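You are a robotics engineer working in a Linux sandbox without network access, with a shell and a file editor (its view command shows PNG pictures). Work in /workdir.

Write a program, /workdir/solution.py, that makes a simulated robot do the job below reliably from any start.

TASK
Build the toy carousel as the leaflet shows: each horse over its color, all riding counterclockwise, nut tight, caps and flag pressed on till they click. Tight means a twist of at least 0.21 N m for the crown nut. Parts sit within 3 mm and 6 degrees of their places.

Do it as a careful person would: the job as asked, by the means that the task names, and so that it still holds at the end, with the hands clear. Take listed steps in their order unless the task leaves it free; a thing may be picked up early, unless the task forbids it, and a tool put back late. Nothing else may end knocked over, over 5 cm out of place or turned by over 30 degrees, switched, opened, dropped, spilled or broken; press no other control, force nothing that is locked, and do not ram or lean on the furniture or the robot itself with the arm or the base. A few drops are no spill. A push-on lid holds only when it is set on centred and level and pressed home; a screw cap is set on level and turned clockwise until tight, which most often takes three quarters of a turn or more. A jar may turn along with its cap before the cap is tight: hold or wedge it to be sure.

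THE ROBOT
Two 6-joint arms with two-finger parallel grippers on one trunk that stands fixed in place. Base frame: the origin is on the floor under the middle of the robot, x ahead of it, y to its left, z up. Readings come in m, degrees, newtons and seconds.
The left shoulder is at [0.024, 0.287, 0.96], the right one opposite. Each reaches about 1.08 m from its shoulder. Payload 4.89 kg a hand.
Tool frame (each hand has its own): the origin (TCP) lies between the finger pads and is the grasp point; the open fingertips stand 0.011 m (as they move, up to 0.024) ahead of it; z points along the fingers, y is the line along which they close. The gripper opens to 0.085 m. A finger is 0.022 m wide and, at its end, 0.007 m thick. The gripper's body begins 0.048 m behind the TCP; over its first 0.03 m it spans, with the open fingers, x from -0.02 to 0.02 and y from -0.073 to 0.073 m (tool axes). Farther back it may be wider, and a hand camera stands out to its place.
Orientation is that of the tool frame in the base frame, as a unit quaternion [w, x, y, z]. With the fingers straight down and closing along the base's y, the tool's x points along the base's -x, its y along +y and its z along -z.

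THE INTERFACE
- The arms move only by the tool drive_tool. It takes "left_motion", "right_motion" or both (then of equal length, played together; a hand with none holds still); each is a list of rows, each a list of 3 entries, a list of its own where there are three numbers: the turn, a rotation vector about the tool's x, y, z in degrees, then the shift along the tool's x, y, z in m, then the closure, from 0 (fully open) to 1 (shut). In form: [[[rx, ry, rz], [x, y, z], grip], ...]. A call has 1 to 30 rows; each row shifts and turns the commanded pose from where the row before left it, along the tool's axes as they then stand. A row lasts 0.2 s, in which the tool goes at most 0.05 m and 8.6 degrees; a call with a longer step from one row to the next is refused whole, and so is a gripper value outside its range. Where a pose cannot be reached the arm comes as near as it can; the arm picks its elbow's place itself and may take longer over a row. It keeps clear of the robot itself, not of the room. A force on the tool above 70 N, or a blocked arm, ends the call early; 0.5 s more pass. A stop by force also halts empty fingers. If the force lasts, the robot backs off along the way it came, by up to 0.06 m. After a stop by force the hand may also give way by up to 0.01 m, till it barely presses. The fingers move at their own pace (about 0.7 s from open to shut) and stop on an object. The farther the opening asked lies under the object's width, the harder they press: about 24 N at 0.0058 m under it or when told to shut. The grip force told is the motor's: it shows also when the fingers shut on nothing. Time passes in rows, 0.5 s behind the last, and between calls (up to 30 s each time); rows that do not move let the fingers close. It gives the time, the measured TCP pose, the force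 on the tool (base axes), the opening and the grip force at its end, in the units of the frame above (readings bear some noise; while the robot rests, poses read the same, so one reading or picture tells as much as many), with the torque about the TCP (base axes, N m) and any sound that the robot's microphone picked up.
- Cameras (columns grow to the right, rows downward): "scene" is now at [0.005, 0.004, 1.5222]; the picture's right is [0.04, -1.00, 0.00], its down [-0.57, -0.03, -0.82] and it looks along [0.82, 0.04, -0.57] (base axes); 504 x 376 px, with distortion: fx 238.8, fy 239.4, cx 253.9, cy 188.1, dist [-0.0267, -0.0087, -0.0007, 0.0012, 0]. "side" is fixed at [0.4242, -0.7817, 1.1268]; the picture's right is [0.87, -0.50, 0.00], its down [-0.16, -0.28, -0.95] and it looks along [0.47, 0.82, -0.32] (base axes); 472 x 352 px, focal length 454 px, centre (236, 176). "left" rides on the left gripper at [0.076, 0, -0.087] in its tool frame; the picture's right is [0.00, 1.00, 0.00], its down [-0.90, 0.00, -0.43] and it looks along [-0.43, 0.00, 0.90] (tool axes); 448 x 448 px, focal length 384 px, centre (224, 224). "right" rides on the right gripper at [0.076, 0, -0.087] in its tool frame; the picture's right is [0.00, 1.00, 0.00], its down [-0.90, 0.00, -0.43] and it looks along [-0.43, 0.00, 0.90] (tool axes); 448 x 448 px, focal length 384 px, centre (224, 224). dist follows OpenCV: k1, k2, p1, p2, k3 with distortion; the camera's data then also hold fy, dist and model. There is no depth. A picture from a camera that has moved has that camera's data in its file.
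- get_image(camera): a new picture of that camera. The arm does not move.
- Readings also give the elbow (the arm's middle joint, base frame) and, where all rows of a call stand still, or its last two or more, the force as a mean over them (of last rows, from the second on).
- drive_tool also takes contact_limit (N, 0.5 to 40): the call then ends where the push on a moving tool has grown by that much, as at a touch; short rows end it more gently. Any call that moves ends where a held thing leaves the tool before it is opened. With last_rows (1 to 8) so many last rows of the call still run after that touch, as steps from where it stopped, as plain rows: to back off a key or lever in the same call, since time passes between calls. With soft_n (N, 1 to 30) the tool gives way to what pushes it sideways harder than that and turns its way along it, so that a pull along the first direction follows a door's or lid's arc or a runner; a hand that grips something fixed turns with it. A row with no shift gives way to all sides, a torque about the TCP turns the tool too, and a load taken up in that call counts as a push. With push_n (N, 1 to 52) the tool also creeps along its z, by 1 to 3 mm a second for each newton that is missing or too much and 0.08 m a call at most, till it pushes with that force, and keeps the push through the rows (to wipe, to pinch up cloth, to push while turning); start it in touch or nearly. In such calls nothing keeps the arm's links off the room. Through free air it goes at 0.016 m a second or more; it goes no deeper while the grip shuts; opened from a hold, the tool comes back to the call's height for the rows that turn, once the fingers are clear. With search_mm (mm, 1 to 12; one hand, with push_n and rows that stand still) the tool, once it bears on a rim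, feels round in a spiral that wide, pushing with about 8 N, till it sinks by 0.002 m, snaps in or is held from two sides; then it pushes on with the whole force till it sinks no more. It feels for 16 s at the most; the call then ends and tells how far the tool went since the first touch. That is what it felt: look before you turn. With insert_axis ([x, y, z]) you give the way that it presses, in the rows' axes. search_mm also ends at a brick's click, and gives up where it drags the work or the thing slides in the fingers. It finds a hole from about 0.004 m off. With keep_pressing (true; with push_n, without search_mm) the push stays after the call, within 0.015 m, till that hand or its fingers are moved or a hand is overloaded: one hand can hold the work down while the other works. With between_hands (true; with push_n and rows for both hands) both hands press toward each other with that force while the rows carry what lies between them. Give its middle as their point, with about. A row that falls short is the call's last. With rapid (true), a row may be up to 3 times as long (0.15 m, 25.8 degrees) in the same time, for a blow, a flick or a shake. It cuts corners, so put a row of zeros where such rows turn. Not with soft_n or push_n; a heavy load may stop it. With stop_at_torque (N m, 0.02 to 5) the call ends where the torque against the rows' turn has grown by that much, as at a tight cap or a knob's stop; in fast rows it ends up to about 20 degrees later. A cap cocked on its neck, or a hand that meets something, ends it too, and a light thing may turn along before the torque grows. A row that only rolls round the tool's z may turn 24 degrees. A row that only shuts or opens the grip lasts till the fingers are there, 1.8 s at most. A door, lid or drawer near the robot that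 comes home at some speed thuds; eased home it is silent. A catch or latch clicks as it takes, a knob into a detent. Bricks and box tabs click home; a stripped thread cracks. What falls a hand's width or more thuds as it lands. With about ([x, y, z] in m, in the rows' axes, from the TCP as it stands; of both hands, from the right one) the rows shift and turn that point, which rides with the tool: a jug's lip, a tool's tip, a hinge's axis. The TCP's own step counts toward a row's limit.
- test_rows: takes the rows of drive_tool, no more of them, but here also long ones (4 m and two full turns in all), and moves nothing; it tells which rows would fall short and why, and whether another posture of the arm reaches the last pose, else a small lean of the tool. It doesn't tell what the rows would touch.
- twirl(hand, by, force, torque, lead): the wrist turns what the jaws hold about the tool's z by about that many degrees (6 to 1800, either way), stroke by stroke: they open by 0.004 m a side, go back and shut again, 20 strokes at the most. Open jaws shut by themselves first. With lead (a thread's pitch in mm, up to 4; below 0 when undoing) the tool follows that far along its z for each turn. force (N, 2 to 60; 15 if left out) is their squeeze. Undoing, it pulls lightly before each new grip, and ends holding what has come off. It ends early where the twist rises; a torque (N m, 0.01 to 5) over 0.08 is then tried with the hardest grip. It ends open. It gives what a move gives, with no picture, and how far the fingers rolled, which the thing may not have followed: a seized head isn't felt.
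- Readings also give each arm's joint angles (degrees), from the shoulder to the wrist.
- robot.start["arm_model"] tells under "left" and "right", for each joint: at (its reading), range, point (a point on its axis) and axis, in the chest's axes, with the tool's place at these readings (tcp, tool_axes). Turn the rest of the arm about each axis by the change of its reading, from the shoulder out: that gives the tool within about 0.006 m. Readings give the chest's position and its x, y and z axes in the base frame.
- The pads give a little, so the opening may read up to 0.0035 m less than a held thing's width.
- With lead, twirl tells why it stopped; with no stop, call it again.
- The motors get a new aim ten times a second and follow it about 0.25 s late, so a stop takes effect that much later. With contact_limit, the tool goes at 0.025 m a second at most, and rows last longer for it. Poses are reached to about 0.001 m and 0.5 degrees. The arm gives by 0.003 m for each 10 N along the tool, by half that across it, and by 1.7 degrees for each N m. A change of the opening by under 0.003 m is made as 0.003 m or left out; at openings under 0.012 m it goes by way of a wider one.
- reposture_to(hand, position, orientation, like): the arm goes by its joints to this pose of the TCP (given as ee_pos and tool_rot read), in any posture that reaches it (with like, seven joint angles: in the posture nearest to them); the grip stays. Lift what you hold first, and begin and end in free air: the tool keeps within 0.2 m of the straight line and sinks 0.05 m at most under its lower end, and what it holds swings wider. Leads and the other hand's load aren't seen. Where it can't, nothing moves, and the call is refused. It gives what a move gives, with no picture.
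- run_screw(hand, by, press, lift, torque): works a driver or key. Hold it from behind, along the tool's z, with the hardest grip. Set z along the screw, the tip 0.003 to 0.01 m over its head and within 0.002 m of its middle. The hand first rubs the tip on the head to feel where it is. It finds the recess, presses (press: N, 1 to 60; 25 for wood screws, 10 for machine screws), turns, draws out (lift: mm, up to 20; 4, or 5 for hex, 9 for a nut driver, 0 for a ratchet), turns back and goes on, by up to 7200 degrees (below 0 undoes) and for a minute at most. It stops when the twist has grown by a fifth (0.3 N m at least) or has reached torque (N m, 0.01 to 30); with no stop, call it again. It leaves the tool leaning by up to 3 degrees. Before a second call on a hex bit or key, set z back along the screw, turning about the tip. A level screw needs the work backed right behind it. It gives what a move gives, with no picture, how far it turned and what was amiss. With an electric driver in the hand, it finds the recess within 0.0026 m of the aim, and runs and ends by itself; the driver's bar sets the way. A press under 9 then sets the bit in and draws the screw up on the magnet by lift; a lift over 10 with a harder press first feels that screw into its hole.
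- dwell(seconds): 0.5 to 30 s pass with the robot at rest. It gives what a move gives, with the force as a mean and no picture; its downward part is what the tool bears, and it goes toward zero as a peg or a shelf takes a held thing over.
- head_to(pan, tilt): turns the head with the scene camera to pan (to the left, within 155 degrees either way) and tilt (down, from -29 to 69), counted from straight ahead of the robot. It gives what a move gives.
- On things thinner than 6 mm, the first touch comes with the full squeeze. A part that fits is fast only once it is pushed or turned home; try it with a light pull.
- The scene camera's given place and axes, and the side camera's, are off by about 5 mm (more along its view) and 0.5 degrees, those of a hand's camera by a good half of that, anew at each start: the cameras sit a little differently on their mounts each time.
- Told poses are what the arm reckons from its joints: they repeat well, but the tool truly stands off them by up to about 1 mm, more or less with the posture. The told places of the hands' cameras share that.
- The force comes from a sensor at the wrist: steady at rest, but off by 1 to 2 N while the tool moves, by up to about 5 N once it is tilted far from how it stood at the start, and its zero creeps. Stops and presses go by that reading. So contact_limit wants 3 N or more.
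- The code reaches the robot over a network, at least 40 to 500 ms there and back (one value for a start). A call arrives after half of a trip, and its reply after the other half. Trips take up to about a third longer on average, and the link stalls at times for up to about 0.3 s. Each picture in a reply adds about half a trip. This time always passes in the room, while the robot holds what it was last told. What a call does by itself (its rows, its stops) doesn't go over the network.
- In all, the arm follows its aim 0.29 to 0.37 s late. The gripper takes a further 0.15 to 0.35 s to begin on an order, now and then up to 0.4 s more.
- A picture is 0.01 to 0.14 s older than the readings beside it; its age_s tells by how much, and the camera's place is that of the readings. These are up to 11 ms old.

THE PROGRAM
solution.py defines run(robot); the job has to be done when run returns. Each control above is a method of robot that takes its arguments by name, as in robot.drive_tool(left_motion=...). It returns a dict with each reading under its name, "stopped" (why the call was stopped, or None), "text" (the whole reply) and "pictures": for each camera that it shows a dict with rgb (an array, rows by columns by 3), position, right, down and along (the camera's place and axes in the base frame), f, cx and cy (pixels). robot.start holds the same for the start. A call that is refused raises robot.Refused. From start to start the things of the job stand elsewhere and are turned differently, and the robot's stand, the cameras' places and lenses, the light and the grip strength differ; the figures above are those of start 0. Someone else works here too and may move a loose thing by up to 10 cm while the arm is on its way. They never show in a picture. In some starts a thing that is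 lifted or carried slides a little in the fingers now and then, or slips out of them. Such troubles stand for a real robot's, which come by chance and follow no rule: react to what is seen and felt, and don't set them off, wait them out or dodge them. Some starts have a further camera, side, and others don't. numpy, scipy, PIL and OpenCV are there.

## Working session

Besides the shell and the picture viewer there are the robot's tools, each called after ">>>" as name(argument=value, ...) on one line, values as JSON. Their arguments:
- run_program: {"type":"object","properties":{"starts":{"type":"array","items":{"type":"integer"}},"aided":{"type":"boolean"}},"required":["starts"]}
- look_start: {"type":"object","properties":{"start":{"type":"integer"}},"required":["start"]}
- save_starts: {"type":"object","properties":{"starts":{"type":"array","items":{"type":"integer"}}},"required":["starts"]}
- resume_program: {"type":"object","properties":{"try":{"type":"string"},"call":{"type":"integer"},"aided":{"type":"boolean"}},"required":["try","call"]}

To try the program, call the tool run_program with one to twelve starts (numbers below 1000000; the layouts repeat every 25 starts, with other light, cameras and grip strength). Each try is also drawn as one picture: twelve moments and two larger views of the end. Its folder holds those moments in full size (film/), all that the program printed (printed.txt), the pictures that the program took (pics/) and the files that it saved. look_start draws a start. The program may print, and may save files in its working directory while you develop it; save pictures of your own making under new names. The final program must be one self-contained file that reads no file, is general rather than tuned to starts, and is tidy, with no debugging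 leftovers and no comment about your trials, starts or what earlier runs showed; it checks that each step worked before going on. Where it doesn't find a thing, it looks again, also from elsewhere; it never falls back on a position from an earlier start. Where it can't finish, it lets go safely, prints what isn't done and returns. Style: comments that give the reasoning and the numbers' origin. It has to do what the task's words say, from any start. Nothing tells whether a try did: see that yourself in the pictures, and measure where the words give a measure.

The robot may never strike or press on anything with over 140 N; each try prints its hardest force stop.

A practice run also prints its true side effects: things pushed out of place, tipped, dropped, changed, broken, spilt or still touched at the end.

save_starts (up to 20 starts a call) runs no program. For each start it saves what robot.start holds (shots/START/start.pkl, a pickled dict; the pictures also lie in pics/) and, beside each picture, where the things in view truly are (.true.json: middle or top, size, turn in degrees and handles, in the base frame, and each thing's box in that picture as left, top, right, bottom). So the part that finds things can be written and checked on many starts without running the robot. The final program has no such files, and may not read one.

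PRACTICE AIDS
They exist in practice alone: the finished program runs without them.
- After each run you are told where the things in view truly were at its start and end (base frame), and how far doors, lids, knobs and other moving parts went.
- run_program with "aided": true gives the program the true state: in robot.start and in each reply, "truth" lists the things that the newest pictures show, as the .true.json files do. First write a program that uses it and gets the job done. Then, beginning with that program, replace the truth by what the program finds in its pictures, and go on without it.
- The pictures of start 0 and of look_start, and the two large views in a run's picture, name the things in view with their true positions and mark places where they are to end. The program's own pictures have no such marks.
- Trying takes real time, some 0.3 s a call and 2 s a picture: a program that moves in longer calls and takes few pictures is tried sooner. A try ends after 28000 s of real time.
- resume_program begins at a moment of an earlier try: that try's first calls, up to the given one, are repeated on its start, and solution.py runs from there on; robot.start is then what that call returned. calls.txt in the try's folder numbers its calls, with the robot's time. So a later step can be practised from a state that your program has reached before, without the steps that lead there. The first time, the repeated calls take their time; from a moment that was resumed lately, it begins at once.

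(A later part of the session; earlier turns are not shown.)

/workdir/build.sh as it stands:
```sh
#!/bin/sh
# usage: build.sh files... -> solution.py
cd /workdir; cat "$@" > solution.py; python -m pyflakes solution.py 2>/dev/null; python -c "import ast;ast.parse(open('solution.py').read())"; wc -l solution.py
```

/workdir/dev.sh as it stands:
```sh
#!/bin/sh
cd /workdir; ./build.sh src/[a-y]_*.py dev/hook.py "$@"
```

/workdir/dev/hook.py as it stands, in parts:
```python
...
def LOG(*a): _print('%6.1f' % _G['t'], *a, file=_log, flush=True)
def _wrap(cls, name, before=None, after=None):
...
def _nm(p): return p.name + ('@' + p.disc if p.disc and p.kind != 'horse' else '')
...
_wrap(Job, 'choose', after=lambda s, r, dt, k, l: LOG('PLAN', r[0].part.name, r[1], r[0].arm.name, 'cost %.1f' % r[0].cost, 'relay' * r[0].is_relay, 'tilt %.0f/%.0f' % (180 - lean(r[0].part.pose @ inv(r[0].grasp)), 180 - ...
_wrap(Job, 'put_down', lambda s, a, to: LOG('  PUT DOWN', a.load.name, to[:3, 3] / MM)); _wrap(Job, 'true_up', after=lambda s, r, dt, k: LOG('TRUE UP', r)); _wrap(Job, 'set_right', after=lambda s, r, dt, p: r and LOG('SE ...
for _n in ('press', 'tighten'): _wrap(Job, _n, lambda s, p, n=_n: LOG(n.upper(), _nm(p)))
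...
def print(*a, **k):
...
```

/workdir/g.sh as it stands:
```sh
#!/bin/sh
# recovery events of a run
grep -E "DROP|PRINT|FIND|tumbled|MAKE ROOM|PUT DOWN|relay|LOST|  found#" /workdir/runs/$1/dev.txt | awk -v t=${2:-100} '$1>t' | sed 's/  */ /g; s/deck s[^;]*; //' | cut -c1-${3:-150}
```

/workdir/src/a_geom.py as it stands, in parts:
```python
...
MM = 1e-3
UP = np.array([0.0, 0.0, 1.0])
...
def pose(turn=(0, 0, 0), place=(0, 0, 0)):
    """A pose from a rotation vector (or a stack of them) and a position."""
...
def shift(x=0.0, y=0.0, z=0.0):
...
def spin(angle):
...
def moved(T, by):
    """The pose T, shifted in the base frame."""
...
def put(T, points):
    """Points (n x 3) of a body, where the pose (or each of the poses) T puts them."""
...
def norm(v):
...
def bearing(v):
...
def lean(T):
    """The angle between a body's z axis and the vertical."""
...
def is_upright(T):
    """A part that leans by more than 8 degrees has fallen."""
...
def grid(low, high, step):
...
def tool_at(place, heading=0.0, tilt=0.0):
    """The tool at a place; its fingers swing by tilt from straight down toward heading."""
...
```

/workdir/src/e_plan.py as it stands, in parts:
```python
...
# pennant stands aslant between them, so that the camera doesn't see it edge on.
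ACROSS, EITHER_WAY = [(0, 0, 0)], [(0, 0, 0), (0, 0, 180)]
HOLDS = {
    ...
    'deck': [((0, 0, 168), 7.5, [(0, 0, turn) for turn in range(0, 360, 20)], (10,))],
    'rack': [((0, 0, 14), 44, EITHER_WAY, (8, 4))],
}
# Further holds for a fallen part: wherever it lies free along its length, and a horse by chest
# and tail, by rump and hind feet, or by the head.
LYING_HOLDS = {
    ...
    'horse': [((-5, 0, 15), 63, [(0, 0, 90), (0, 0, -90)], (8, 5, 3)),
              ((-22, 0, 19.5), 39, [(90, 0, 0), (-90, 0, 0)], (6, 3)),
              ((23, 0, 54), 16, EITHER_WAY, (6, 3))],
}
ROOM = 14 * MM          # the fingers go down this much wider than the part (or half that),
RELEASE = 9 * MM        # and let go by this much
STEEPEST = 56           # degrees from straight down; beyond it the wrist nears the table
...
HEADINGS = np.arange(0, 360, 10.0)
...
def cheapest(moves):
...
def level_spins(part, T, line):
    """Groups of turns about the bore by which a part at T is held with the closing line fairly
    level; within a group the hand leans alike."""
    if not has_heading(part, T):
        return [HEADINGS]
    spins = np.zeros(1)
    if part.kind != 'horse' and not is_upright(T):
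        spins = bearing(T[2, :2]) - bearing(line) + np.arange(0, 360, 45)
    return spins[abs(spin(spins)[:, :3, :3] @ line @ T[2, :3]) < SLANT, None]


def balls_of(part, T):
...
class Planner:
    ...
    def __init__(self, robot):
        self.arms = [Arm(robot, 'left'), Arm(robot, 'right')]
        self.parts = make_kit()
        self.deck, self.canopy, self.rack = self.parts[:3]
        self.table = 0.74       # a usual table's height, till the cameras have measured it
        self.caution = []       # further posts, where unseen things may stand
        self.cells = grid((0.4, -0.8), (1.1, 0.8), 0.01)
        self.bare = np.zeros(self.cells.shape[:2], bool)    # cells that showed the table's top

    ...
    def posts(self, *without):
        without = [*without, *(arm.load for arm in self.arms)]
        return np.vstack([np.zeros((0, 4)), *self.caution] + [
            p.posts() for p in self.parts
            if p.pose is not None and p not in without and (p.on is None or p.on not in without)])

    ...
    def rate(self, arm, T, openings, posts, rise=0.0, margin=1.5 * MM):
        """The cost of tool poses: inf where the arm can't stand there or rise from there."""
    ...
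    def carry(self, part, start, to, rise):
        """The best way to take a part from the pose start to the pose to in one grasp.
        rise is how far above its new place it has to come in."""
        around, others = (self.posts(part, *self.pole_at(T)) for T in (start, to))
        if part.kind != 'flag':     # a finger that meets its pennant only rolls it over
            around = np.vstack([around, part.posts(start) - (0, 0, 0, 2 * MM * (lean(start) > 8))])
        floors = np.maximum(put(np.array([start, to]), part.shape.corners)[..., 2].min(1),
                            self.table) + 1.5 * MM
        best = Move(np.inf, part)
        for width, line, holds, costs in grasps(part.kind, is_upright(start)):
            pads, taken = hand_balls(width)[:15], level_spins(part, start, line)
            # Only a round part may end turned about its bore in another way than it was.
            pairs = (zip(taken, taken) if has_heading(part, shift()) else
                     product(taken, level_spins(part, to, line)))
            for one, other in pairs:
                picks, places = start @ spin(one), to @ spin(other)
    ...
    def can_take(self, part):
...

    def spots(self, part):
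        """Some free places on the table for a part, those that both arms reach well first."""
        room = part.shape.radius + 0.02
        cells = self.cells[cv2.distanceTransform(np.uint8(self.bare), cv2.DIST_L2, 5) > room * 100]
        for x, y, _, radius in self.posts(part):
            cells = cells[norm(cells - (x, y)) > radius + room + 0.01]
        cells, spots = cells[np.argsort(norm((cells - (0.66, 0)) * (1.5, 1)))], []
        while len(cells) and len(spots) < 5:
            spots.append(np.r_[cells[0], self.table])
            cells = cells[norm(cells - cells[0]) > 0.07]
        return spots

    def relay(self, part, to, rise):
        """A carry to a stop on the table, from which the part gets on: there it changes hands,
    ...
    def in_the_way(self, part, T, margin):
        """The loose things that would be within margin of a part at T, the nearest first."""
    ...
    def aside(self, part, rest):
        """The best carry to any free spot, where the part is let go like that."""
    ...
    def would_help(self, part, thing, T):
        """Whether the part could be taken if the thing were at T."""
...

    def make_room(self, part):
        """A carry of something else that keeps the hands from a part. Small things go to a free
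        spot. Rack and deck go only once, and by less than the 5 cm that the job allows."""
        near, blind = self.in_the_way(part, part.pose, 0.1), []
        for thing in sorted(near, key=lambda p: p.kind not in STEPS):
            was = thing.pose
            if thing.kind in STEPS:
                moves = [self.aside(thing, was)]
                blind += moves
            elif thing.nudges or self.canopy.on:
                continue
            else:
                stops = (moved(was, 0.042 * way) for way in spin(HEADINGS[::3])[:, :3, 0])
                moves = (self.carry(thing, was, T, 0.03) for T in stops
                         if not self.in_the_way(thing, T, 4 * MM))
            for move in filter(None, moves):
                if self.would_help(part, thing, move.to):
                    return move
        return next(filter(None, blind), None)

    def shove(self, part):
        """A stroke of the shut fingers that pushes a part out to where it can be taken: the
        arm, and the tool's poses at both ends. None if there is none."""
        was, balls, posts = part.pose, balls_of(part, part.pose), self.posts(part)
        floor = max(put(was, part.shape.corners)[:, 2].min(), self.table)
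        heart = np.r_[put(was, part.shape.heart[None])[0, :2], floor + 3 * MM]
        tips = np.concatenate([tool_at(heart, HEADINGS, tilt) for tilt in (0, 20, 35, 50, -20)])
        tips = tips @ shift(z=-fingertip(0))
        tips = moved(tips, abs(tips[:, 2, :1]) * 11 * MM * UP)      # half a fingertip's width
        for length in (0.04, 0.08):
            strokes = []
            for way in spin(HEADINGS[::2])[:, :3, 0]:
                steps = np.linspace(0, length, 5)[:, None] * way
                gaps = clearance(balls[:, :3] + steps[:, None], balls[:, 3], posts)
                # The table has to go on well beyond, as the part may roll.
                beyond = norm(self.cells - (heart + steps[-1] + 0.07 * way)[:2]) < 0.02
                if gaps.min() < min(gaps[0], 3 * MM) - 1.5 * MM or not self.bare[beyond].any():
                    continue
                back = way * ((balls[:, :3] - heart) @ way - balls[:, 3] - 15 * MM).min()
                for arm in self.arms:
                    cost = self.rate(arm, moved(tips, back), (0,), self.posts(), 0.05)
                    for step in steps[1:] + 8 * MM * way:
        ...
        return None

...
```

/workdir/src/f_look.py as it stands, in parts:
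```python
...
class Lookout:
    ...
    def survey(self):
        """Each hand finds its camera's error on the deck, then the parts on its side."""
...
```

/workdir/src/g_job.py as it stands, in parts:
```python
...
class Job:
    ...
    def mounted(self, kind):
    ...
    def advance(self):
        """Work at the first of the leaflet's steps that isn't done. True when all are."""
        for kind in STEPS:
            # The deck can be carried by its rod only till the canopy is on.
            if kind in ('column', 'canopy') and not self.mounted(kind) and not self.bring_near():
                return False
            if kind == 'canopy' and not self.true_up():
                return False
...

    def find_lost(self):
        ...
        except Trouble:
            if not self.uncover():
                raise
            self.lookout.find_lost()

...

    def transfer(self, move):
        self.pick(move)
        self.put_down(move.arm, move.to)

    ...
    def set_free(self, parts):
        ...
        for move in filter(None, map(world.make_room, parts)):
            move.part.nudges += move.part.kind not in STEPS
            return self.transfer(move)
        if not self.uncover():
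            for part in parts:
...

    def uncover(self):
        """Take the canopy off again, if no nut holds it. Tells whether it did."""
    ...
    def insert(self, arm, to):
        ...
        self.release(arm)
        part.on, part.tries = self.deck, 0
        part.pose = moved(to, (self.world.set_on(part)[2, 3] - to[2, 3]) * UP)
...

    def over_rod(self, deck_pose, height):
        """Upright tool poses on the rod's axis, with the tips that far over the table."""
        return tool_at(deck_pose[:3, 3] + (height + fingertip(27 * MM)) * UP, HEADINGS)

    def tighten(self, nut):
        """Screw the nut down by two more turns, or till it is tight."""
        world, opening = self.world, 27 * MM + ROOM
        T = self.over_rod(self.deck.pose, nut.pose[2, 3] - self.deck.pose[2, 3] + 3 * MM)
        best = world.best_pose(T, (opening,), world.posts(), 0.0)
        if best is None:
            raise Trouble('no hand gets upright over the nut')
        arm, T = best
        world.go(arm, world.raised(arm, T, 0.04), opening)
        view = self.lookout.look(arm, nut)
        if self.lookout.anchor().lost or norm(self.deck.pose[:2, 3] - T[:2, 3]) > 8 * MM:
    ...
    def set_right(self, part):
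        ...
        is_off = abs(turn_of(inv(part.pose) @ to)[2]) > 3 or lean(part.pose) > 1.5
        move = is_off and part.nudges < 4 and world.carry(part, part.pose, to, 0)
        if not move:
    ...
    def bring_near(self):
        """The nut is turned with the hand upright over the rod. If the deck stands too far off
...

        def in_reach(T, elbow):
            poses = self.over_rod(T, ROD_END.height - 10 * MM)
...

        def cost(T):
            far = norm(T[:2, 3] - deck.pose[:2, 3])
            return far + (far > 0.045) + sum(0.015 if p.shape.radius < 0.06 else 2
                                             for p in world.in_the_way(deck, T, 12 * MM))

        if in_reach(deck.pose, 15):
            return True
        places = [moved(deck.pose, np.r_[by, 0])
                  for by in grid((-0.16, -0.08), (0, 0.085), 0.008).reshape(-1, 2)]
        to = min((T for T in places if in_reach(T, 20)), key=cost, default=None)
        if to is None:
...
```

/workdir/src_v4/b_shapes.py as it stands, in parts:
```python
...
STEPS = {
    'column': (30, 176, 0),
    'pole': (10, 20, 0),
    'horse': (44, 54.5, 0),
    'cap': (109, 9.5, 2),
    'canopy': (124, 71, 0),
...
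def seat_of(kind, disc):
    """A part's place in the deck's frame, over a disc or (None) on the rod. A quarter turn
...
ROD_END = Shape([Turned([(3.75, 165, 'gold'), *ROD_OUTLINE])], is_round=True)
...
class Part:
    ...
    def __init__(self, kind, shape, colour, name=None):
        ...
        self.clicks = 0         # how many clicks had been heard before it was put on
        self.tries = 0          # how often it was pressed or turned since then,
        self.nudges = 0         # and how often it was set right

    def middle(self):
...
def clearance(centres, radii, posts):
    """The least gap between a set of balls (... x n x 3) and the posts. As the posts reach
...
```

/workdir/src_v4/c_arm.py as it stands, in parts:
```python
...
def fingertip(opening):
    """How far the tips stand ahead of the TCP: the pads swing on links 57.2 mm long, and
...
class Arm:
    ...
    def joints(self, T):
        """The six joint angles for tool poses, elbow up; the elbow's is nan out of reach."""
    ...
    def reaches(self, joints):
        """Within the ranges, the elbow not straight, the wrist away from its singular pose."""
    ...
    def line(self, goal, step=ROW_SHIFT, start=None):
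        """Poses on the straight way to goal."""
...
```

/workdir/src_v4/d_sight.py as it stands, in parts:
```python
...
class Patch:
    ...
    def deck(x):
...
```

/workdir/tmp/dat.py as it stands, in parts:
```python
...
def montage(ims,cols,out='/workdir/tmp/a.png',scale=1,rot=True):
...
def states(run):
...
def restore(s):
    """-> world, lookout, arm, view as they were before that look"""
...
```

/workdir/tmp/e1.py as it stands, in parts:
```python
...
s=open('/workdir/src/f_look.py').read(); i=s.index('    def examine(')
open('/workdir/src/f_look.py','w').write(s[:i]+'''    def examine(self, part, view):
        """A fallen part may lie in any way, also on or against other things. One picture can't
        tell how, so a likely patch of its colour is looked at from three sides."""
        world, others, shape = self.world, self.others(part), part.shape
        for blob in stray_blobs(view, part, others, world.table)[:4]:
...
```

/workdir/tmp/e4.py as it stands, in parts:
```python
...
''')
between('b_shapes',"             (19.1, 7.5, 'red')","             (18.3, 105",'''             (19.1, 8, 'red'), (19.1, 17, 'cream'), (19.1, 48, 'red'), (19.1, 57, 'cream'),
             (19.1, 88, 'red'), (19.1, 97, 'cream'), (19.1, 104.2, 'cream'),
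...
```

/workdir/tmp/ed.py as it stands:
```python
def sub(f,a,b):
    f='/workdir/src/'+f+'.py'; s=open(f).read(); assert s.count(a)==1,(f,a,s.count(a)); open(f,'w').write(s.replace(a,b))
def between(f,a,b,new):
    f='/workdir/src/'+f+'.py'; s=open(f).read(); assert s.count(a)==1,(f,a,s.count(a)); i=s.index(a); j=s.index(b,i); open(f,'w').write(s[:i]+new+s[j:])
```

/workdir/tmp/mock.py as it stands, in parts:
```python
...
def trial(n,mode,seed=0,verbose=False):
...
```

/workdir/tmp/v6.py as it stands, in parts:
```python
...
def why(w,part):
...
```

```bash
cd /workdir/tmp; cat > e9.py <<'EOF'
from ed import *
sub('g_job','part.on, part.tries = self.deck, 0','part.on, part.tries, part.nudges = self.deck, 0, 0')
sub('g_job','part.nudges < 4 and world.carry','part.nudges < 5 and world.carry')
sub('b_shapes','''        self.tries = 0          # how often it was pressed or turned since then,
        self.nudges = 0         # and how often it was set right
''','''        self.tries = 0          # how often it was pressed or turned since then
        self.nudges = 0         # how often it was pushed free, or set right
''')
EOF
python e9.py; cat > v7.py <<'EOF'
from dat import *
from v6 import why
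for run,n,kind in (('018_start43',142,'flag'),('018_start47',140,'cap'),('017_start37',89,'horse'),('018_start46',112,'cap')):
    S=states(run); w,lo,arm,v=restore(S[n]); w.bare[(w.cells[...,0]>0.56)&(w.cells[...,0]<1.12)&(abs(w.cells[...,1])<0.55)]=True
    for part in [p for p in w.kind(kind) if p.on is None and p is not arm.load and not w.can_take(p)]:
        t=time.time(); s=w.shove(part); print(run,part.name,part.pose[:3,3]/MM,lean(part.pose),'deck',w.deck.pose[:2,3]/MM,'->',s and (s[0].name,s[1][:3,3]/MM,(s[2]-s[1])[:3,3]/MM,180-lean(s[1])),'%.1fs'%(time.time()-t))
EOF
OMP_NUM_THREADS=1 python v7.py
```

```text
018_start43 flag [788.32 194.74 750.23] 90.44560630944076 deck [824.22  82.46] -> ('left', array([847.32, 212.94, 767.37]), array([-48.,   0.,   0.]), np.float64(50.0)) 4.6s
018_start47 cap [946.47  -8.32 748.04] 90.7394154752257 deck [836.    77.36] -> None 4.9s
017_start37 blue horse [825.43 -88.85 774.61] 32.99917832123911 deck [871.08 -96.69] -> None 0.1s
018_start46 cap [871.63  59.33 768.72] 0.0 deck [815.    59.78] -> None 2.5s
```

```bash
cd /workdir/tmp; cat > v8.py <<'EOF'
from dat import *
from v6 import why
def dbg(self,part):
        was, balls, posts = part.pose, balls_of(part, part.pose), self.posts(part)
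        floor = max(put(was, part.shape.corners)[:, 2].min(), self.table)
        heart = np.r_[put(was, part.shape.heart[None])[0, :2], floor + 3 * MM]
        tips = np.concatenate([tool_at(heart, HEADINGS, tilt) for tilt in (0, 20, 35, 50, -20)])
        tips = tips @ shift(z=-fingertip(0))
        tips = moved(tips, abs(tips[:, 2, :1]) * 11 * MM * UP)
        for length in (0.04,):
            for way in spin(HEADINGS[::2])[:, :3, 0]:
                steps = np.linspace(0, length, 5)[:, None] * way
                gaps = clearance(balls[:, :3] + steps[:, None], balls[:, 3], posts)
                back = way * ((balls[:, :3] - heart) @ way - balls[:, 3] - 15 * MM).min()
                o=[]
                for arm in self.arms:
                    cost = self.rate(arm, moved(tips, back), (0,), self.posts(), 0.05); a=np.isfinite(cost).sum()
                    for step in steps[1:] + 8 * MM * way:
                        cost += self.rate(arm, moved(tips, back + step), (0,), posts, 0.05)
                    o.append((int(np.isfinite(self.rate(arm, moved(tips, back), (0,), posts[:0], 0.05)).sum()),int(a),int(np.isfinite(cost).sum())))
                print('%4.0f'%bearing(way),(gaps/MM).round(0),o)
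for run,n,kind in (('018_start47',140,'cap'),('017_start37',89,'horse')):
    S=states(run); w,lo,arm,v=restore(S[n]); w.bare[(w.cells[...,0]>0.56)&(w.cells[...,0]<1.12)&(abs(w.cells[...,1])<0.55)]=True
    for part in [p for p in w.kind(kind) if p.on is None and p is not arm.load and not w.can_take(p)]: why(w,part); dbg(w,part)
EOF
OMP_NUM_THREADS=1 python v8.py; python - <<'EOF'
from dat import *
montage([restore(states(r)[n])[3].rgb for r,n in (('018_start47',138),('018_start47',140),('017_start37',89))],3)
EOF
```

```text
w18 [0. 1. 0.] slant 0.14 ['best others -17.7 own 6.1 floor 1.3 | others only -17.7', 'unreach']
   0 [18. 26. 34. 43. 48.] [(53, 0, 0), (53, 6, 3)]
  20 [18. 23. 30. 36. 43.] [(50, 0, 0), (55, 14, 4)]
  40 [18. 20. 24. 28. 32.] [(49, 0, 0), (55, 17, 4)]
  60 [18. 17. 17. 18. 19.] [(45, 0, 0), (50, 20, 3)]
  80 [18. 14. 10.  7.  5.] [(40, 0, 0), (50, 19, 2)]
 100 [18. 11.  4. -2. -7.] [(38, 0, 0), (46, 17, 1)]
 120 [ 18.   9.  -0.  -8. -17.] [(33, 0, 0), (44, 17, 0)]
 140 [ 18.   8.  -2. -11. -21.] [(29, 0, 0), (38, 9, 0)]
 160 [ 18.   8.  -1. -10. -19.] [(28, 0, 0), (34, 3, 0)]
 180 [ 18.  10.   2.  -5. -11.] [(31, 0, 0), (33, 0, 0)]
-160 [18. 12.  8.  4.  1.] [(34, 0, 0), (29, 0, 0)]
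-140 [18. 16. 14. 14. 14.] [(38, 0, 0), (31, 0, 0)]
-120 [18. 19. 21. 21. 16.] [(44, 0, 0), (33, 0, 0)]
-100 [18. 22. 24. 15.  6.] [(46, 0, 0), (38, 0, 0)]
 -80 [18. 25. 24. 15.  5.] [(50, 0, 0), (42, 0, 0)]
 -60 [18. 27. 27. 20. 12.] [(50, 0, 0), (45, 0, 0)]
 -40 [18. 28. 33. 27. 21.] [(53, 0, 0), (49, 0, 0)]
 -20 [18. 27. 37. 36. 35.] [(53, 0, 0), (50, 0, 0)]
w16 [0. 1. 0.] slant 0.54 ['unreach', 'best others -11.0 own -8.5 floor 37.0 | others only -11.0']
w16 [-0. -1.  0.] slant 0.54 ['unreach', 'best others -11.0 own -8.5 floor 37.0 | others only -11.0']
w16 [0. 1. 0.] slant 0.54 ['unreach', 'best others -20.4 own 1.9 floor 43.0 | others only -20.4']
w16 [-0. -1.  0.] slant 0.54 ['unreach', 'best others -20.4 own 1.9 floor 43.0 | others only -20.4']
w16 [0. 1. 0.] slant 0.54 ['unreach', 'best others -7.4 own -9.0 floor 43.1 | others only -5.4']
w16 [-0. -1.  0.] slant 0.54 ['unreach', 'best others -7.4 own -9.0 floor 43.1 | others only -5.4']
w63 [-1.  0.  0.] slant 0.00 ['best others -4.6 own 3.8 floor 35.0 | others only -4.6', 'best others -4.6 own 3.8 floor 35.0 | others only -4.6']
w63 [1. 0. 0.] slant 0.00 ['best others -4.6 own 3.8 floor 36.4 | others only -4.6', 'best others -4.6 own 3.8 floor 36.4 | others only -4.6']
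w39 [0. 0. 1.] none steep
w39 [-0.  0. -1.] none steep
w16 [0. 1. 0.] slant 0.54 ['unreach', 'best others -1.2 own 1.8 floor 61.9 | others only -1.2']
w16 [-0. -1.  0.] slant 0.54 ['unreach', 'best others -1.2 own 1.8 floor 61.9 | others only -1.2']
   0 [ -1.  -9. -18. -26. -16.] [(106, 15, 0), (149, 13, 0)]
  20 [ -1. -11. -19. -24. -25.] [(104, 19, 0), (150, 19, 0)]
  40 [ -1. -11. -20. -22. -22.] [(62, 0, 0), (150, 0, 0)]
  60 [ -1.  -9. -18. -21. -19.] [(58, 0, 0), (150, 0, 0)]
  80 [ -1.  -7. -12. -12. -14.] [(50, 0, 0), (142, 0, 0)]
 100 [ -1.  -4.  -5.  -4. -13.] [(45, 0, 0), (134, 0, 0)]
 120 [ -1.  -1.   1.  -1. -11.] [(40, 0, 0), (125, 0, 0)]
 140 [-1.  3.  4. -0. -9.] [(40, 0, 0), (119, 0, 0)]
 160 [ -1.   4.   2.  -3. -12.] [(45, 0, 0), (112, 0, 0)]
 180 [ -1.   4.  -3. -10. -13.] [(48, 0, 0), (114, 0, 0)]
-160 [ -1.   4.  -3.  -9. -12.] [(51, 0, 0), (112, 0, 0)]
-140 [ -1.   4.  -3. -12. -13.] [(54, 0, 0), (109, 0, 0)]
-120 [ -1.   4.  -4. -14. -15.] [(59, 0, 0), (109, 0, 0)]
-100 [ -1.   1.  -2. -11. -14.] [(66, 0, 0), (115, 0, 0)]
 -80 [ -1.  -2.  -6. -10. -11.] [(106, 4, 0), (121, 4, 0)]
 -60 [ -1.  -5. -12. -18. -23.] [(110, 15, 0), (126, 15, 0)]
 -40 [ -1.  -7. -16. -23. -25.] [(109, 0, 0), (137, 0, 0)]
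 -20 [ -1.  -8. -18. -24. -15.] [(108, 0, 0), (142, 0, 0)]
```

View /workdir/tmp/a.png

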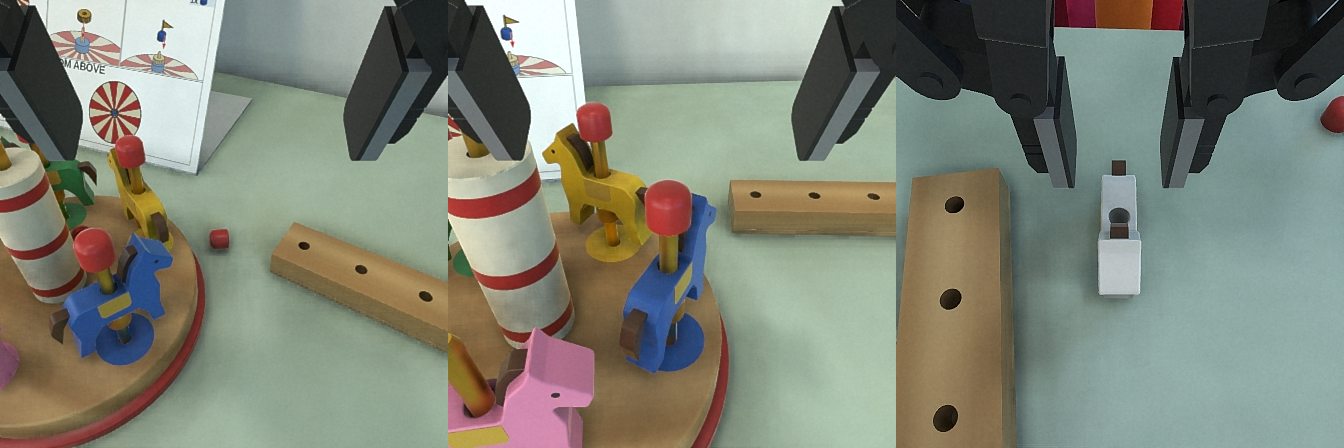

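```bash
cd /workdir/tmp; cat > e10.py <<'EOF'
from ed import *
sub('e_plan','''# Further holds for a fallen part: wherever it lies free along its length, and a horse by chest
# and tail, by rump and hind feet, or by the head.''','''# Further holds for a fallen part: wherever it lies free along its length, cap and nut by their
# ends, and a horse by chest and tail, by rump and hind feet, or by the head.''')
sub('e_plan','''              ((23, 0, 54), 16, EITHER_WAY, (6, 3))],
''','''              ((23, 0, 54), 16, EITHER_WAY, (6, 3))],
    'cap': [((0, 0, 8.2), 16.5, ENDWISE, (4, 2.5))],
    'nut': [((0, 0, 6.3), 12.6, ENDWISE, (7, 4))],
''')
sub('e_plan','''((-22, 0, 19.5), 39, [(90, 0, 0), (-90, 0, 0)], (6, 3)),''','''((-22, 0, 19.5), 39, ENDWISE, (6, 3)),''')
sub('e_plan','''ACROSS, EITHER_WAY = [(0, 0, 0)], [(0, 0, 0), (0, 0, 180)]''','''ACROSS, EITHER_WAY, ENDWISE = [(0, 0, 0)], [(0, 0, 0), (0, 0, 180)], [(90, 0, 0), (-90, 0, 0)]''')
sub('e_plan','''        self.cells = grid(''','''        self.squeeze = 0.0      # how far the hand may press in between the parts on the deck
        self.cells = grid(''')
sub('e_plan','''            p.posts() for p in self.parts
            if p.pose''','''            p.posts() - (0, 0, 0, self.squeeze * (p.on is self.deck)) for p in self.parts
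            if p.pose''')
sub('g_job','''        if not self.uncover():
            for part in parts:
''','''        if not (self.uncover() or self.pluck(parts)):
            for part in parts:
''')
sub('g_job','''    def uncover(self):''','''    def pluck(self, parts):
        """Fetch a part out from among those on the deck, which yield by about 5 mm: the poles
        lean and the horses swing. Tells whether there was a way."""
        self.world.squeeze = 5 * MM
        try:
            move = cheapest(self.world.aside(part, part.pose) for part in parts)
            if move:
                self.transfer(move)
            return bool(move)
        finally:
            self.world.squeeze = 0.0

    def uncover(self):''')
EOF
python e10.py; cat > v7.py <<'EOF'
from dat import *
from v6 import why
for run,n,kind in (('018_start47',140,'cap'),('017_start37',89,'horse'),('018_start46',112,'cap')):
    S=states(run); w,lo,arm,v=restore(S[n]); w.bare[(w.cells[...,0]>0.56)&(w.cells[...,0]<1.12)&(abs(w.cells[...,1])<0.55)]=True
    for part in [p for p in w.kind(kind) if p.on is None and p is not arm.load and (not is_upright(p.pose) or p.pose[2,3]>0.76)]:
        t=time.time(); print(run,part.name,part.pose[:3,3]/MM,w.can_take(part)); why(w,part)
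        m=w.relay(part,w.deck.pose@seat_of(kind,'white'),0.03); print('relay',m and (m.arm.name,m.cost,m.width,lean(m.to)),'%.1fs'%(time.time()-t))
        w.squeeze=0.005; m=w.aside(part,part.pose); print('squeeze',m and (m.arm.name,m.cost,m.width,lean(m.to)),'%.1fs'%(time.time()-t)); w.squeeze=0
EOF
OMP_NUM_THREADS=1 python v7.py
```

```text
018_start47 cap [946.47  -8.32 748.04] False
w18 [0. 1. 0.] slant 0.14 ['best others -17.7 own 6.1 floor 1.3 | others only -17.7', 'unreach']
w16 [0. 0. 1.] slant 0.01 ['best others -12.5 own 6.3 floor -1.7 | others only -12.5', 'best others -11.7 own 6.3 floor -2.9 | others only -11.7']
w16 [-0.  0. -1.] slant 0.01 ['best others -12.5 own 6.3 floor -1.7 | others only -12.5', 'best others -11.7 own 6.3 floor -2.9 | others only -11.7']
relay None 7.9s
squeeze None 102.5s
017_start37 blue horse [825.43 -88.85 774.61] False
w16 [0. 1. 0.] slant 0.54 ['unreach', 'best others -11.0 own -8.5 floor 37.0 | others only -11.0']
w16 [-0. -1.  0.] slant 0.54 ['unreach', 'best others -11.0 own -8.5 floor 37.0 | others only -11.0']
w16 [0. 1. 0.] slant 0.54 ['unreach', 'best others -20.4 own 1.9 floor 43.0 | others only -20.4']
w16 [-0. -1.  0.] slant 0.54 ['unreach', 'best others -20.4 own 1.9 floor 43.0 | others only -20.4']
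w16 [0. 1. 0.] slant 0.54 ['unreach', 'best others -7.4 own -9.0 floor 43.1 | others only -5.4']
w16 [-0. -1.  0.] slant 0.54 ['unreach', 'best others -7.4 own -9.0 floor 43.1 | others only -5.4']
w63 [-1.  0.  0.] slant 0.00 ['best others -4.6 own 3.8 floor 35.0 | others only -4.6', 'best others -4.6 own 3.8 floor 35.0 | others only -4.6']
w63 [1. 0. 0.] slant 0.00 ['best others -4.6 own 3.8 floor 36.4 | others only -4.6', 'best others -4.6 own 3.8 floor 36.4 | others only -4.6']
w39 [0. 0. 1.] none steep
w39 [-0.  0. -1.] none steep
w16 [0. 1. 0.] slant 0.54 ['unreach', 'best others -1.2 own 1.8 floor 61.9 | others only -1.2']
w16 [-0. -1.  0.] slant 0.54 ['unreach', 'best others -1.2 own 1.8 floor 61.9 | others only -1.2']
relay None 1.5s
squeeze None 16.6s
018_start46 cap [620.83 -57.5  746.52] True
w18 [0. 1. 0.] slant 0.15 ['best others 30.0 own 6.0 floor 3.6 | others only 3.6', 'best others 30.0 own 6.0 floor 3.6 | others only 3.6']
w16 [0. 0. 1.] slant 0.02 ['best others 30.0 own 6.2 floor 6.1 | others only 6.1', 'best others 30.0 own 6.2 floor 6.1 | others only 6.1']
w16 [-0.  0. -1.] slant 0.02 ['best others 30.0 own 6.2 floor 6.1 | others only 6.1', 'best others 30.0 own 6.2 floor 6.1 | others only 6.1']
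relay ('right', np.float64(14.32755252281833), 0.0165, np.float64(89.9999999999995)) 70.7s
squeeze ('right', np.float64(39.2130810857712), 0.0165, np.float64(88.75655118713738)) 171.6s
018_start46 cap [871.63  59.33 768.72] False
w18 [0. 1. 0.] slant 0.00 ['best others -7.9 own 6.9 floor 34.9 | others only -7.9', 'best others -7.3 own 6.9 floor 34.6 | others only -7.3']
relay None 1.2s
squeeze None 3.0s
```

```bash
cd /workdir; cat > dev/deckmove.py <<'EOF'


def _build(self):
    self.lookout.survey(); w = self.world
    for thing in (w.deck, w.rack):
        stops = [moved(thing.pose, 0.085 * way) for way in spin(HEADINGS)[:, :3, 0]]
        move = cheapest(w.carry(thing, thing.pose, T, 0.03) for T in stops if not w.in_the_way(thing, T, 4 * MM))
        print(thing.name, move and move.to[:3, 3])
        if move: self.transfer(move)
Job.build = _build
EOF
./dev.sh dev/deckmove.py
```

```text
2391 solution.py
```

>>> run_program(starts=[47], aided=true)

```text
start 47: the program ran to its end; ended at 142 s after 63 calls; force stops 0; side effects: none; picture: runs/019_start47/film.png
truly, at the start (base frame, m): carousel deck middle [0.837, 0.077, 0.843], turned -86.0 degrees; center column middle [0.657, 0.413, 0.792], turned 50.0 degrees; horse pole middle [0.953, -0.074, 0.799], turned 174.0 degrees; carousel horse middle [0.698, -0.113, 0.772], turned -61.0 degrees; horse pole middle [0.948, -0.122, 0.799], turned 174.0 degrees; carousel horse middle [0.802, -0.107, 0.772], turned -113.0 degrees; horse pole middle [0.943, -0.17, 0.799], turned 174.0 degrees; carousel horse middle [0.777, -0.279, 0.772], turned 106.0 degrees; horse pole middle [0.938, -0.217, 0.799], turned 174.0 degrees; carousel horse middle [0.824, -0.3, 0.772], turned -90.0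 degrees; horse pole middle [0.932, -0.265, 0.799], turned 174.0 degrees; carousel horse middle [0.866, -0.107, 0.772], turned 82.0 degrees; striped canopy middle [0.828, 0.445, 0.768], turned 95.0 degrees; pole cap middle [0.701, -0.233, 0.748], turned -122.0 degrees; pole cap middle [0.876, -0.352, 0.748], turned 21.0 degrees; pole cap middle [0.856, -0.234, 0.748], turned -12.0 degrees
truly, at the end (base frame, m): carousel deck middle [0.852, 0.161, 0.843], turned -86.0 degrees; center column middle [0.657, 0.413, 0.792], turned 50.0 degrees; horse pole middle [0.953, -0.074, 0.799], turned 174.0 degrees; carousel horse middle [0.698, -0.113, 0.772], turned -61.0 degrees; horse pole middle [0.948, -0.122, 0.799], turned 174.0 degrees; carousel horse middle [0.802, -0.107, 0.772], turned -113.0 degrees; horse pole middle [0.943, -0.17, 0.799], turned 174.0 degrees; carousel horse middle [0.777, -0.279, 0.772], turned 106.0 degrees; horse pole middle [0.938, -0.217, 0.799], turned 174.0 degrees; carousel horse middle [0.824, -0.3, 0.772], turned -90.0 degrees; horse pole middle [0.932, -0.265, 0.799], turned 174.0 degrees; carousel horse middle [0.866, -0.107, 0.772], turned 82.0 degrees; striped canopy middle [0.828, 0.445, 0.768], turned 95.0 degrees; pole cap middle [0.701, -0.233, 0.748], turned -122.0 degrees; pole cap middle [0.876, -0.352, 0.748], turned 21.0 degrees; pole cap middle [0.856, -0.234, 0.748], turned -12.0 degrees
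deck [0.9 0.2 0.7]
rack [ 0.9 -0.3  0.7]
Giving up: the fingers met something on their way down
Not done: column (1 of 1).
Not done: pole (5 of 5).
Not done: horse (5 of 5).
Not done: cap (5 of 5).
Not done: canopy (1 of 1).
Not done: nut (1 of 1).
Not done: flag (1 of 1).
```

```bash
cd /workdir; grep -H LOST runs/01[1-8]*/dev.txt | sed 's/  */ /g; s/deck s[^;]*; //' | cut -c1-170 | head -20; cd tmp; cat > e11.py <<'EOF'
from ed import *
sub('e_plan',"""    'rack': [((0, 0, 14), 44, EITHER_WAY, (8, 4))],
""","")
between('e_plan','    def make_room(self, part):','    def shove(self, part):','''    def make_room(self, part):
        """A carry of something else that keeps the hands from a part: of a small thing to a
        free spot, or of the deck, with all that is on it, the least way that helps."""
        deck, blind = self.deck, []
        for thing in self.in_the_way(part, part.pose, 0.1):
            if thing.kind in STEPS and (move := self.aside(thing, thing.pose)):
                if self.would_help(part, thing, move.to):
                    return move
                blind.append(move)
        if not self.canopy.on and 0.1 < norm((part.middle() - deck.pose[:3, 3])[:2]) < 0.3:
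            for far, way in product((0.04, 0.08, 0.12), spin(HEADINGS[::3])[:, :3, 0]):
                T = moved(deck.pose, far * way)
                if (self.is_near(T, 17) and self.is_table(T[:3, 3] + 0.12 * way)
                        and not self.in_the_way(deck, T, 4 * MM) and self.would_help(part, deck, T)
                        and (move := self.carry(deck, deck.pose, T, 0.03))):
                    return move
        return blind[0] if blind else None

''')
sub('e_plan','''                beyond = norm(self.cells - (heart + steps[-1] + 0.07 * way)[:2]) < 0.02
                if gaps.min() < min(gaps[0], 3 * MM) - 1.5 * MM or not self.bare[beyond].any():
''','''                if (gaps.min() < min(gaps[0], 3 * MM) - 1.5 * MM
                        or not self.is_table(heart + (length + 0.07) * way)):
''')
sub('e_plan','''    def spots(self, part):''','''    def over_rod(self, deck_pose, height):
        """Upright tool poses on the rod's axis, with the tips that far over the table."""
        return tool_at(deck_pose[:3, 3] + (height + fingertip(27 * MM)) * UP, HEADINGS)

    def is_near(self, deck_pose, elbow):
        """Whether an arm stands upright over the rod with its elbow still bent by that much."""
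        poses = self.over_rod(deck_pose, ROD_END.height - 10 * MM)
        return any((arm.reaches(joints) & (joints[:, 2] > elbow)).any()
                   for arm in self.arms for joints in [arm.joints(poses)])

    def is_table(self, point):
        return self.bare[norm(self.cells - point[:2]) < 0.02].any()

    def spots(self, part):''')
between('g_job','    def over_rod(self, deck_pose, height):','    def tighten(self, nut):','')
sub('g_job','T = self.over_rod(self.deck.pose, nut','T = world.over_rod(self.deck.pose, nut')
between('g_job','        def in_reach(T, elbow):','        def cost(T):','')
between('g_job','''        def cost(T):''','''        places = [moved''','''        def cost(T):
            return norm(T[:2, 3] - deck.pose[:2, 3]) + sum(
                0.015 if p.shape.radius < 0.06 else 2 for p in world.in_the_way(deck, T, 12 * MM))

        if world.is_near(deck.pose, 15):
            return True
        if world.canopy.on:
            return not self.uncover()
''')
sub('g_job','if in_reach(T, 20))','if world.is_near(T, 20))')
sub('g_job','''        for kind in STEPS:
            # The deck can be carried by its rod only till the canopy is on.
            if kind in ('column', 'canopy') and not self.mounted(kind) and not self.bring_near():
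                return False
''','''        if not self.bring_near():
            return False
        for kind in STEPS:
''')
sub('g_job','''            move.part.nudges += move.part.kind not in STEPS
            return self.transfer(move)
''','''            return self.transfer(move)
''')
sub('g_job','''    def transfer(self, move):
''','''    def transfer(self, move):
        self.is_true &= move.part is not self.deck
''')
sub('g_job','''        if move:
            self.is_true = False
            self.transfer(move)
        return move is None''','''        if move:
            self.transfer(move)
        return move is None''')
sub('e_plan','''    if part.kind != 'horse' and not is_upright(T):
        spins''','''    if part.kind != 'horse' and not is_upright(T) and abs(line[2]) < 0.5:
        spins''')
sub('e_plan','''        if part.kind != 'flag':     # a finger that meets its pennant only rolls it over
            around = np.vstack([around, part.posts(start) - (0, 0, 0, 2 * MM * (lean(start) > 8))])
''','''        if part.kind != 'flag':     # a finger that meets its pennant only rolls it over
            around = np.vstack([around, part.posts(start) - (0, 0, 0, 2 * MM * (lean(start) > 8)),
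                                *(p.posts() for p in self.parts if p.on is part)])
''')
EOF
python e11.py; cat > v7.py <<'EOF'
from dat import *
from v6 import why
for run,n,kind in (('018_start47',140,'cap'),('017_start37',89,'horse')):
    S=states(run); w,lo,arm,v=restore(S[n]); w.bare[(w.cells[...,0]>0.56)&(w.cells[...,0]<1.12)&(abs(w.cells[...,1])<0.55)]=True
    for part in [p for p in w.kind(kind) if p.on is None and p is not arm.load and (not is_upright(p.pose) or p.pose[2,3]>0.76)]:
        t=time.time(); print(run,part.name,part.pose[:3,3]/MM,w.can_take(part))
        m=w.make_room(part); print('room',m and (m.part.name,m.arm.name,m.cost,m.to[:3,3]/MM),'%.1fs'%(time.time()-t))
        w.squeeze=0.005; print(w.can_take(part)); why(w,part); m=w.aside(part,part.pose); print('squeeze',m and (m.arm.name,m.cost,m.width,lean(m.to)),'%.1fs'%(time.time()-t)); w.squeeze=0
EOF
OMP_NUM_THREADS=1 python v7.py
```

```text
runs/011_start25/dev.txt: 513.9 look#43 l c251 0.6s *column s0.90 h0.98 n318 d[ 0.1 -0. -0. ] l0.2 E[ 0.6 -0.8 0.8] t0 ; cap s0.33 h0.80 n4 d[0. 0. 0.] l0.0 E[ 0.2 -0.9 0
runs/013_start27/dev.txt: 220.2 look#34 r c96 0.2s pole@blue s0.14 h1.00 n115 d[0. 0. 0.] l2.7 E[ -2.8 -46.4 9.4] t0 LOST
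runs/013_start28/dev.txt: 483.7 look#62 r c186 0.5s *pole@white s0.91 h0.50 n51 d[-0.5 -0.1 0.2] l0.4 E[ 0.9 0.3 -0.5] t2 ; canopy s0.33 h0.81 n29 d[0. 0. 0.] l0.0 E[ 0.2
runs/014_start28/dev.txt:1034.7 look#91 l c427 0.2s canopy s0.01 h0.87 n131 d[0. 0. 0.] l0.0 E[ 12.7 -77.5 0.9] t0 LOST
runs/016_start33/dev.txt: 374.9 look#46 r c178 0.6s white horse s0.84 h1.00 n372 d[-0.3 1.7 0. ] l0.0 E[ 1. -0.1 0.4] t0 y0
runs/017_start38/dev.txt: 806.5 look#76 l c278 1.4s blue horse s0.14 h0.99 n352 d[0. 0. 1.2] l0.4 E[ 1. -30.4 25.2] t90 y-4 LOST
runs/017_start38/dev.txt: 904.4 look#83 l c303 1.0s blue horse s0.07 h1.00 n313 d[0. 0. 0.] l0.3 E[-26.5 -16.4 25.2] t90 y-0 LOST
runs/017_start38/dev.txt: 999.9 look#90 l c328 1.2s blue horse s0.06 h1.00 n368 d[0. 0. 0.] l0.3 E[-30. -18.7 25.2] t90 y-4 LOST
runs/017_start38/dev.txt:1095.0 look#97 l c353 1.2s blue horse s0.07 h1.00 n370 d[0. 0. 0.] l0.7 E[-28.3 -25.1 25.2] t90 y-3 LOST
runs/017_start38/dev.txt:1191.2 look#104 l c378 1.2s blue horse s0.06 h1.00 n367 d[0. 0. 0.] l0.6 E[-29.5 -25.3 25.2] t90 y-3 LOST
runs/017_start40/dev.txt: 725.5 look#75 l c292 1.0s blue horse s0.05 h1.00 n209 d[0. 0. 0.3] l0.1 E[-10.8 -33.1 24.9] t90 y1 LOST
runs/017_start40/dev.txt: 815.1 look#82 l c317 1.0s blue horse s0.18 h1.00 n170 d[0. 0. 0.] l0.2 E[-26.1 -21. 24.9] t90 y-6 LOST
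runs/017_start40/dev.txt: 902.7 look#89 l c342 1.2s blue horse s0.16 h1.00 n209 d[0. 0. 0.] l0.3 E[-32.5 -9.9 24.9] t90 y-9 LOST
runs/017_start40/dev.txt: 992.2 look#96 l c367 1.3s blue horse s0.02 h1.00 n207 d[0. 0. 0.] l0.1 E[-37.6 -12.8 24.9] t90 y-3 LOST
runs/017_start40/dev.txt:1081.4 look#103 l c392 1.4s blue horse s0.04 h1.00 n206 d[0. 0. 0.] l0.2 E[-27.9 -20.1 24.9] t90 y1 LOST
runs/017_start41/dev.txt: 212.1 look#34 l c88 3.5s column s0.10 h1.00 n190 d[0. 0. 1.3] l90.1 E[0.6 0.9 1.1] t90 LOST
runs/017_start42/dev.txt: 638.2 look#67 r c257 0.4s cap s0.00 h1.00 n20 d[0. 0. 0.] l0.0 E[-29.9 124.2 -0.4] t0 LOST
runs/018_start43/dev.txt:1263.3 look#103 l c479 2.0s flag s0.00 h1.00 n75 d[0. 0. 0.] l91.1 LOST
runs/018_start47/dev.txt: 358.7 look#43 r c156 0.9s white horse s0.07 h0.97 n29 d[0. 0. 0.] l0.0 E[ -7.8 -23.3 23.9] t90 y69 LOST
018_start47 cap [946.47  -8.32 748.04] False
room ('deck', 'left', np.float64(0.25327048067078706), array([856.  , 112.  , 739.11])) 1.9s
False
w18 [0. 1. 0.] slant 0.14 ['best others -16.5 own 6.1 floor 1.3 | others only -16.5', 'unreach']
w16 [0. 0. 1.] slant 0.01 ['best others -12.5 own 6.3 floor -1.7 | others only -12.5', 'best others -6.8 own 6.3 floor -2.9 | others only -6.8']
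w16 [-0.  0. -1.] slant 0.01 ['best others -12.5 own 6.3 floor -1.7 | others only -12.5', 'best others -6.8 own 6.3 floor -2.9 | others only -6.8']
squeeze None 10.4s
017_start37 blue horse [825.43 -88.85 774.61] False
room None 0.6s
False
w16 [0. 1. 0.] slant 0.54 ['unreach', 'best others -7.3 own -8.0 floor 38.0 | others only -6.0']
w16 [-0. -1.  0.] slant 0.54 ['unreach', 'best others -7.3 own -8.0 floor 38.0 | others only -6.0']
w16 [0. 1. 0.] slant 0.54 ['unreach', 'best others -15.4 own 1.9 floor 43.0 | others only -15.4']
w16 [-0. -1.  0.] slant 0.54 ['unreach', 'best others -15.4 own 1.9 floor 43.0 | others only -15.4']
w16 [0. 1. 0.] slant 0.54 ['unreach', 'best others -5.2 own -8.8 floor 43.2 | others only -2.3']
w16 [-0. -1.  0.] slant 0.54 ['unreach', 'best others -5.2 own -8.8 floor 43.2 | others only -2.3']
w63 [-1.  0.  0.] slant 0.00 ['best others 0.4 own 3.8 floor 35.0 | others only 0.4', 'best others 0.4 own 3.8 floor 35.0 | others only 0.4']
w63 [1. 0. 0.] slant 0.00 ['best others 0.4 own 3.8 floor 36.4 | others only 0.4', 'best others 0.4 own 3.8 floor 36.4 | others only 0.4']
w39 [0. 0. 1.] none steep
w39 [-0.  0. -1.] none steep
w16 [0. 1. 0.] slant 0.54 ['unreach', 'best others 2.4 own 1.8 floor 61.9 | others only 2.4']
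w16 [-0. -1.  0.] slant 0.54 ['unreach', 'best others 2.4 own 1.8 floor 61.9 | others only 2.4']
squeeze None 16.9s
```

```bash
cd /workdir/tmp; cat > e12.py <<'EOF'
from ed import *
sub('g_job','''        """Fetch a part out from among those on the deck, which yield by about 5 mm: the poles
        lean and the horses swing. Tells whether there was a way."""
        self.world.squeeze = 5 * MM
''','''        """Fetch a part out from among those on the deck, which yield: the horses swing, and a
        pole's tip goes 5 mm either way. Tells whether there was a way."""
        self.world.squeeze = 8 * MM
''')
EOF
python e12.py; sed -i 's/w.squeeze=0.005/w.squeeze=0.008/; s/ why(w,part);//' v7.py; export OMP_NUM_THREADS=1; python v7.py
cat >> ../dev/drops.py <<'EOF'
_wrap(Job, 'shove', lambda s, p, a, st, en: LOG('SHOVE', _nm(p), a.name, st[:3, 3] / MM, (en - st)[:3, 3] / MM, 'tilt %.0f' % (180 - lean(st))))
_wrap(Job, 'uncover', after=lambda s, r, dt: r and LOG('UNCOVER')); _wrap(Job, 'pluck', after=lambda s, r, dt, p: LOG('PLUCK', r))
EOF
sed -i "s/_wrap(Job, 'true_up', after=lambda s, r, dt, k: LOG('TRUE UP', r))/_wrap(Job, 'true_up', after=lambda s, r, dt: dt > 0.01 and LOG('TRUE UP', r))/" ../dev/hook.py
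sed -i 's/DROP|PRINT/DROP|SHOVE|UNCOVER|PLUCK|SET RIGHT|PRINT/' ../g.sh
(sleep 3; timeout 500 python mock.py drop:cap 0 10 v > m1.txt 2>&1 &) ; timeout 500 python mock.py moved 0 10 v 2>&1 | tail -20; sleep 5; tail -20 m1.txt
```

```text
018_start47 cap [946.47  -8.32 748.04] False
room ('deck', 'left', np.float64(0.25327048067078706), array([856.  , 112.  , 739.11])) 2.0s
False
squeeze None 10.1s
017_start37 blue horse [825.43 -88.85 774.61] False
room None 0.6s
True
squeeze ('right', np.float64(52.06275203159932), 0.016, np.float64(32.99917832123911)) 16.2s
0 0 OK  deck [0.76 0.13] -> [0. 0.] t598 cpu32 fla~:l12 []
1 0 OK  deck [0.8  0.13] -> [0. 0.] t609 cpu34 hor~:r9 fla~:l12 []
2 0 OK  deck [0.78 0.07] -> [0. 0.] t549 cpu24 fla~:l14 []
3 0 OK  deck [0.89 0.05] -> [-0.03  0.02] t659 cpu50 dec:l1 hor~:r6 fla~:l12 fla~:r12 []
4 0 OK  deck [0.87 0.05] -> [-0.02 -0.01] t610 cpu39 dec:l0 hor~:r6 fla~:l12 []
5 0 OK  deck [0.83 0.08] -> [0. 0.] t578 cpu37 hor~:r6 fla~:l12 []
0 0 OK  deck [0.8  0.08] -> [0. 0.] t594 cpu25 DROP(0.74,-0.02,l0,h-134) fla~:l12 []
1 0 OK  deck [0.79 0.06] -> [0. 0.] t650 cpu37 hor~:r9 DROP(0.75,-0.16,l90,h159) cap~:r16 fla~:l12 []
2 0 OK  deck [0.85 0.04] -> [0. 0.] t618 cpu36 hor~:r6 DROP(0.73,0.02,l0,h-79) fla~:l14 []
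3 0 OK  deck [0.81 0.09] -> [0. 0.] t690 cpu57 hor~:r6 DROP(0.91,-0.01,l180,h38) cap~:r19 cap~:l15 fla~:l12 fla~:r12 []
4 0 OK  deck [ 0.84 -0.03] -> [0. 0.] t604 cpu38 hor~:r6 DROP(0.91,-0.15,l0,h22) fla~:l12 []
5 0 OK  deck [ 0.82 -0.01] -> [0. 0.] t617 cpu27 DROP(0.60,-0.17,l90,h-44) cap~:r15 fla~:l12 []
6 0 OK  deck [ 0.83 -0.02] -> [0. 0.] t668 cpu34 DROP(0.77,0.09,l180,h-179) cap~:l21 cap~:r15 fla~:l13 []
7 0 OK  deck [0.85 0.01] -> [-0.01  0.01] t631 cpu39 dec:l0 hor~:r6 DROP(0.61,-0.27,l90,h133) cap~:r15 fla~:l12 []
8 0 OK  deck [0.81 0.08] -> [0. 0.] t579 cpu23 DROP(1.03,-0.21,l0,h-125) fla~:l14 []
9 0 OK  deck [0.82 0.06] -> [0. 0.] t653 cpu44 hor~:r6 DROP(0.69,-0.27,l180,h-74) cap~:r19 cap~:l15 fla~:l13 []
drop:cap 10 of 10
```

```bash
cd /workdir/tmp; export OMP_NUM_THREADS=1; cat > v9.py <<'EOF'
import mock,sys,faulthandler
from mock import *
faulthandler.dump_traceback_later(70,repeat=False)
o=Job.transfer
def tr(s,m): print('transfer',m.part.name,m.part.pose[:3,3],m.to[:3,3],time.process_time(),file=sys.stderr); o(s,m)
Job.transfer=tr
o2=Job.set_free
def sf(s,p): print('free',[(q.name,q.pose[:3,3]) for q in p],s.deck.pose[:3,3],time.process_time(),file=sys.stderr); o2(s,p)
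Job.set_free=sf
trial(6,'moved',0,True)
EOF
timeout 120 python v9.py 2>&1 | tail -30
```

```text
Timeout (0:01:10)!
Thread 0x00007fc1970d8780 (most recent call first):
  File "/workdir/tmp/all_src.py", line 403 in clearance
  File "/workdir/tmp/all_src.py", line 1154 in gaps
  File "/workdir/tmp/all_src.py", line 1167 in rate
  File "/workdir/tmp/all_src.py", line 1214 in carry
  File "/workdir/tmp/all_src.py", line 1304 in <genexpr>
  File "/workdir/tmp/all_src.py", line 1079 in cheapest
  File "/workdir/tmp/all_src.py", line 1304 in aside
  File "/workdir/tmp/all_src.py", line 2281 in bring_near
  File "/workdir/tmp/all_src.py", line 1815 in advance
  File "/workdir/tmp/all_src.py", line 1803 in build
  File "/workdir/tmp/mock.py", line 78 in trial
  File "/workdir/tmp/v9.py", line 10 in <module>
```

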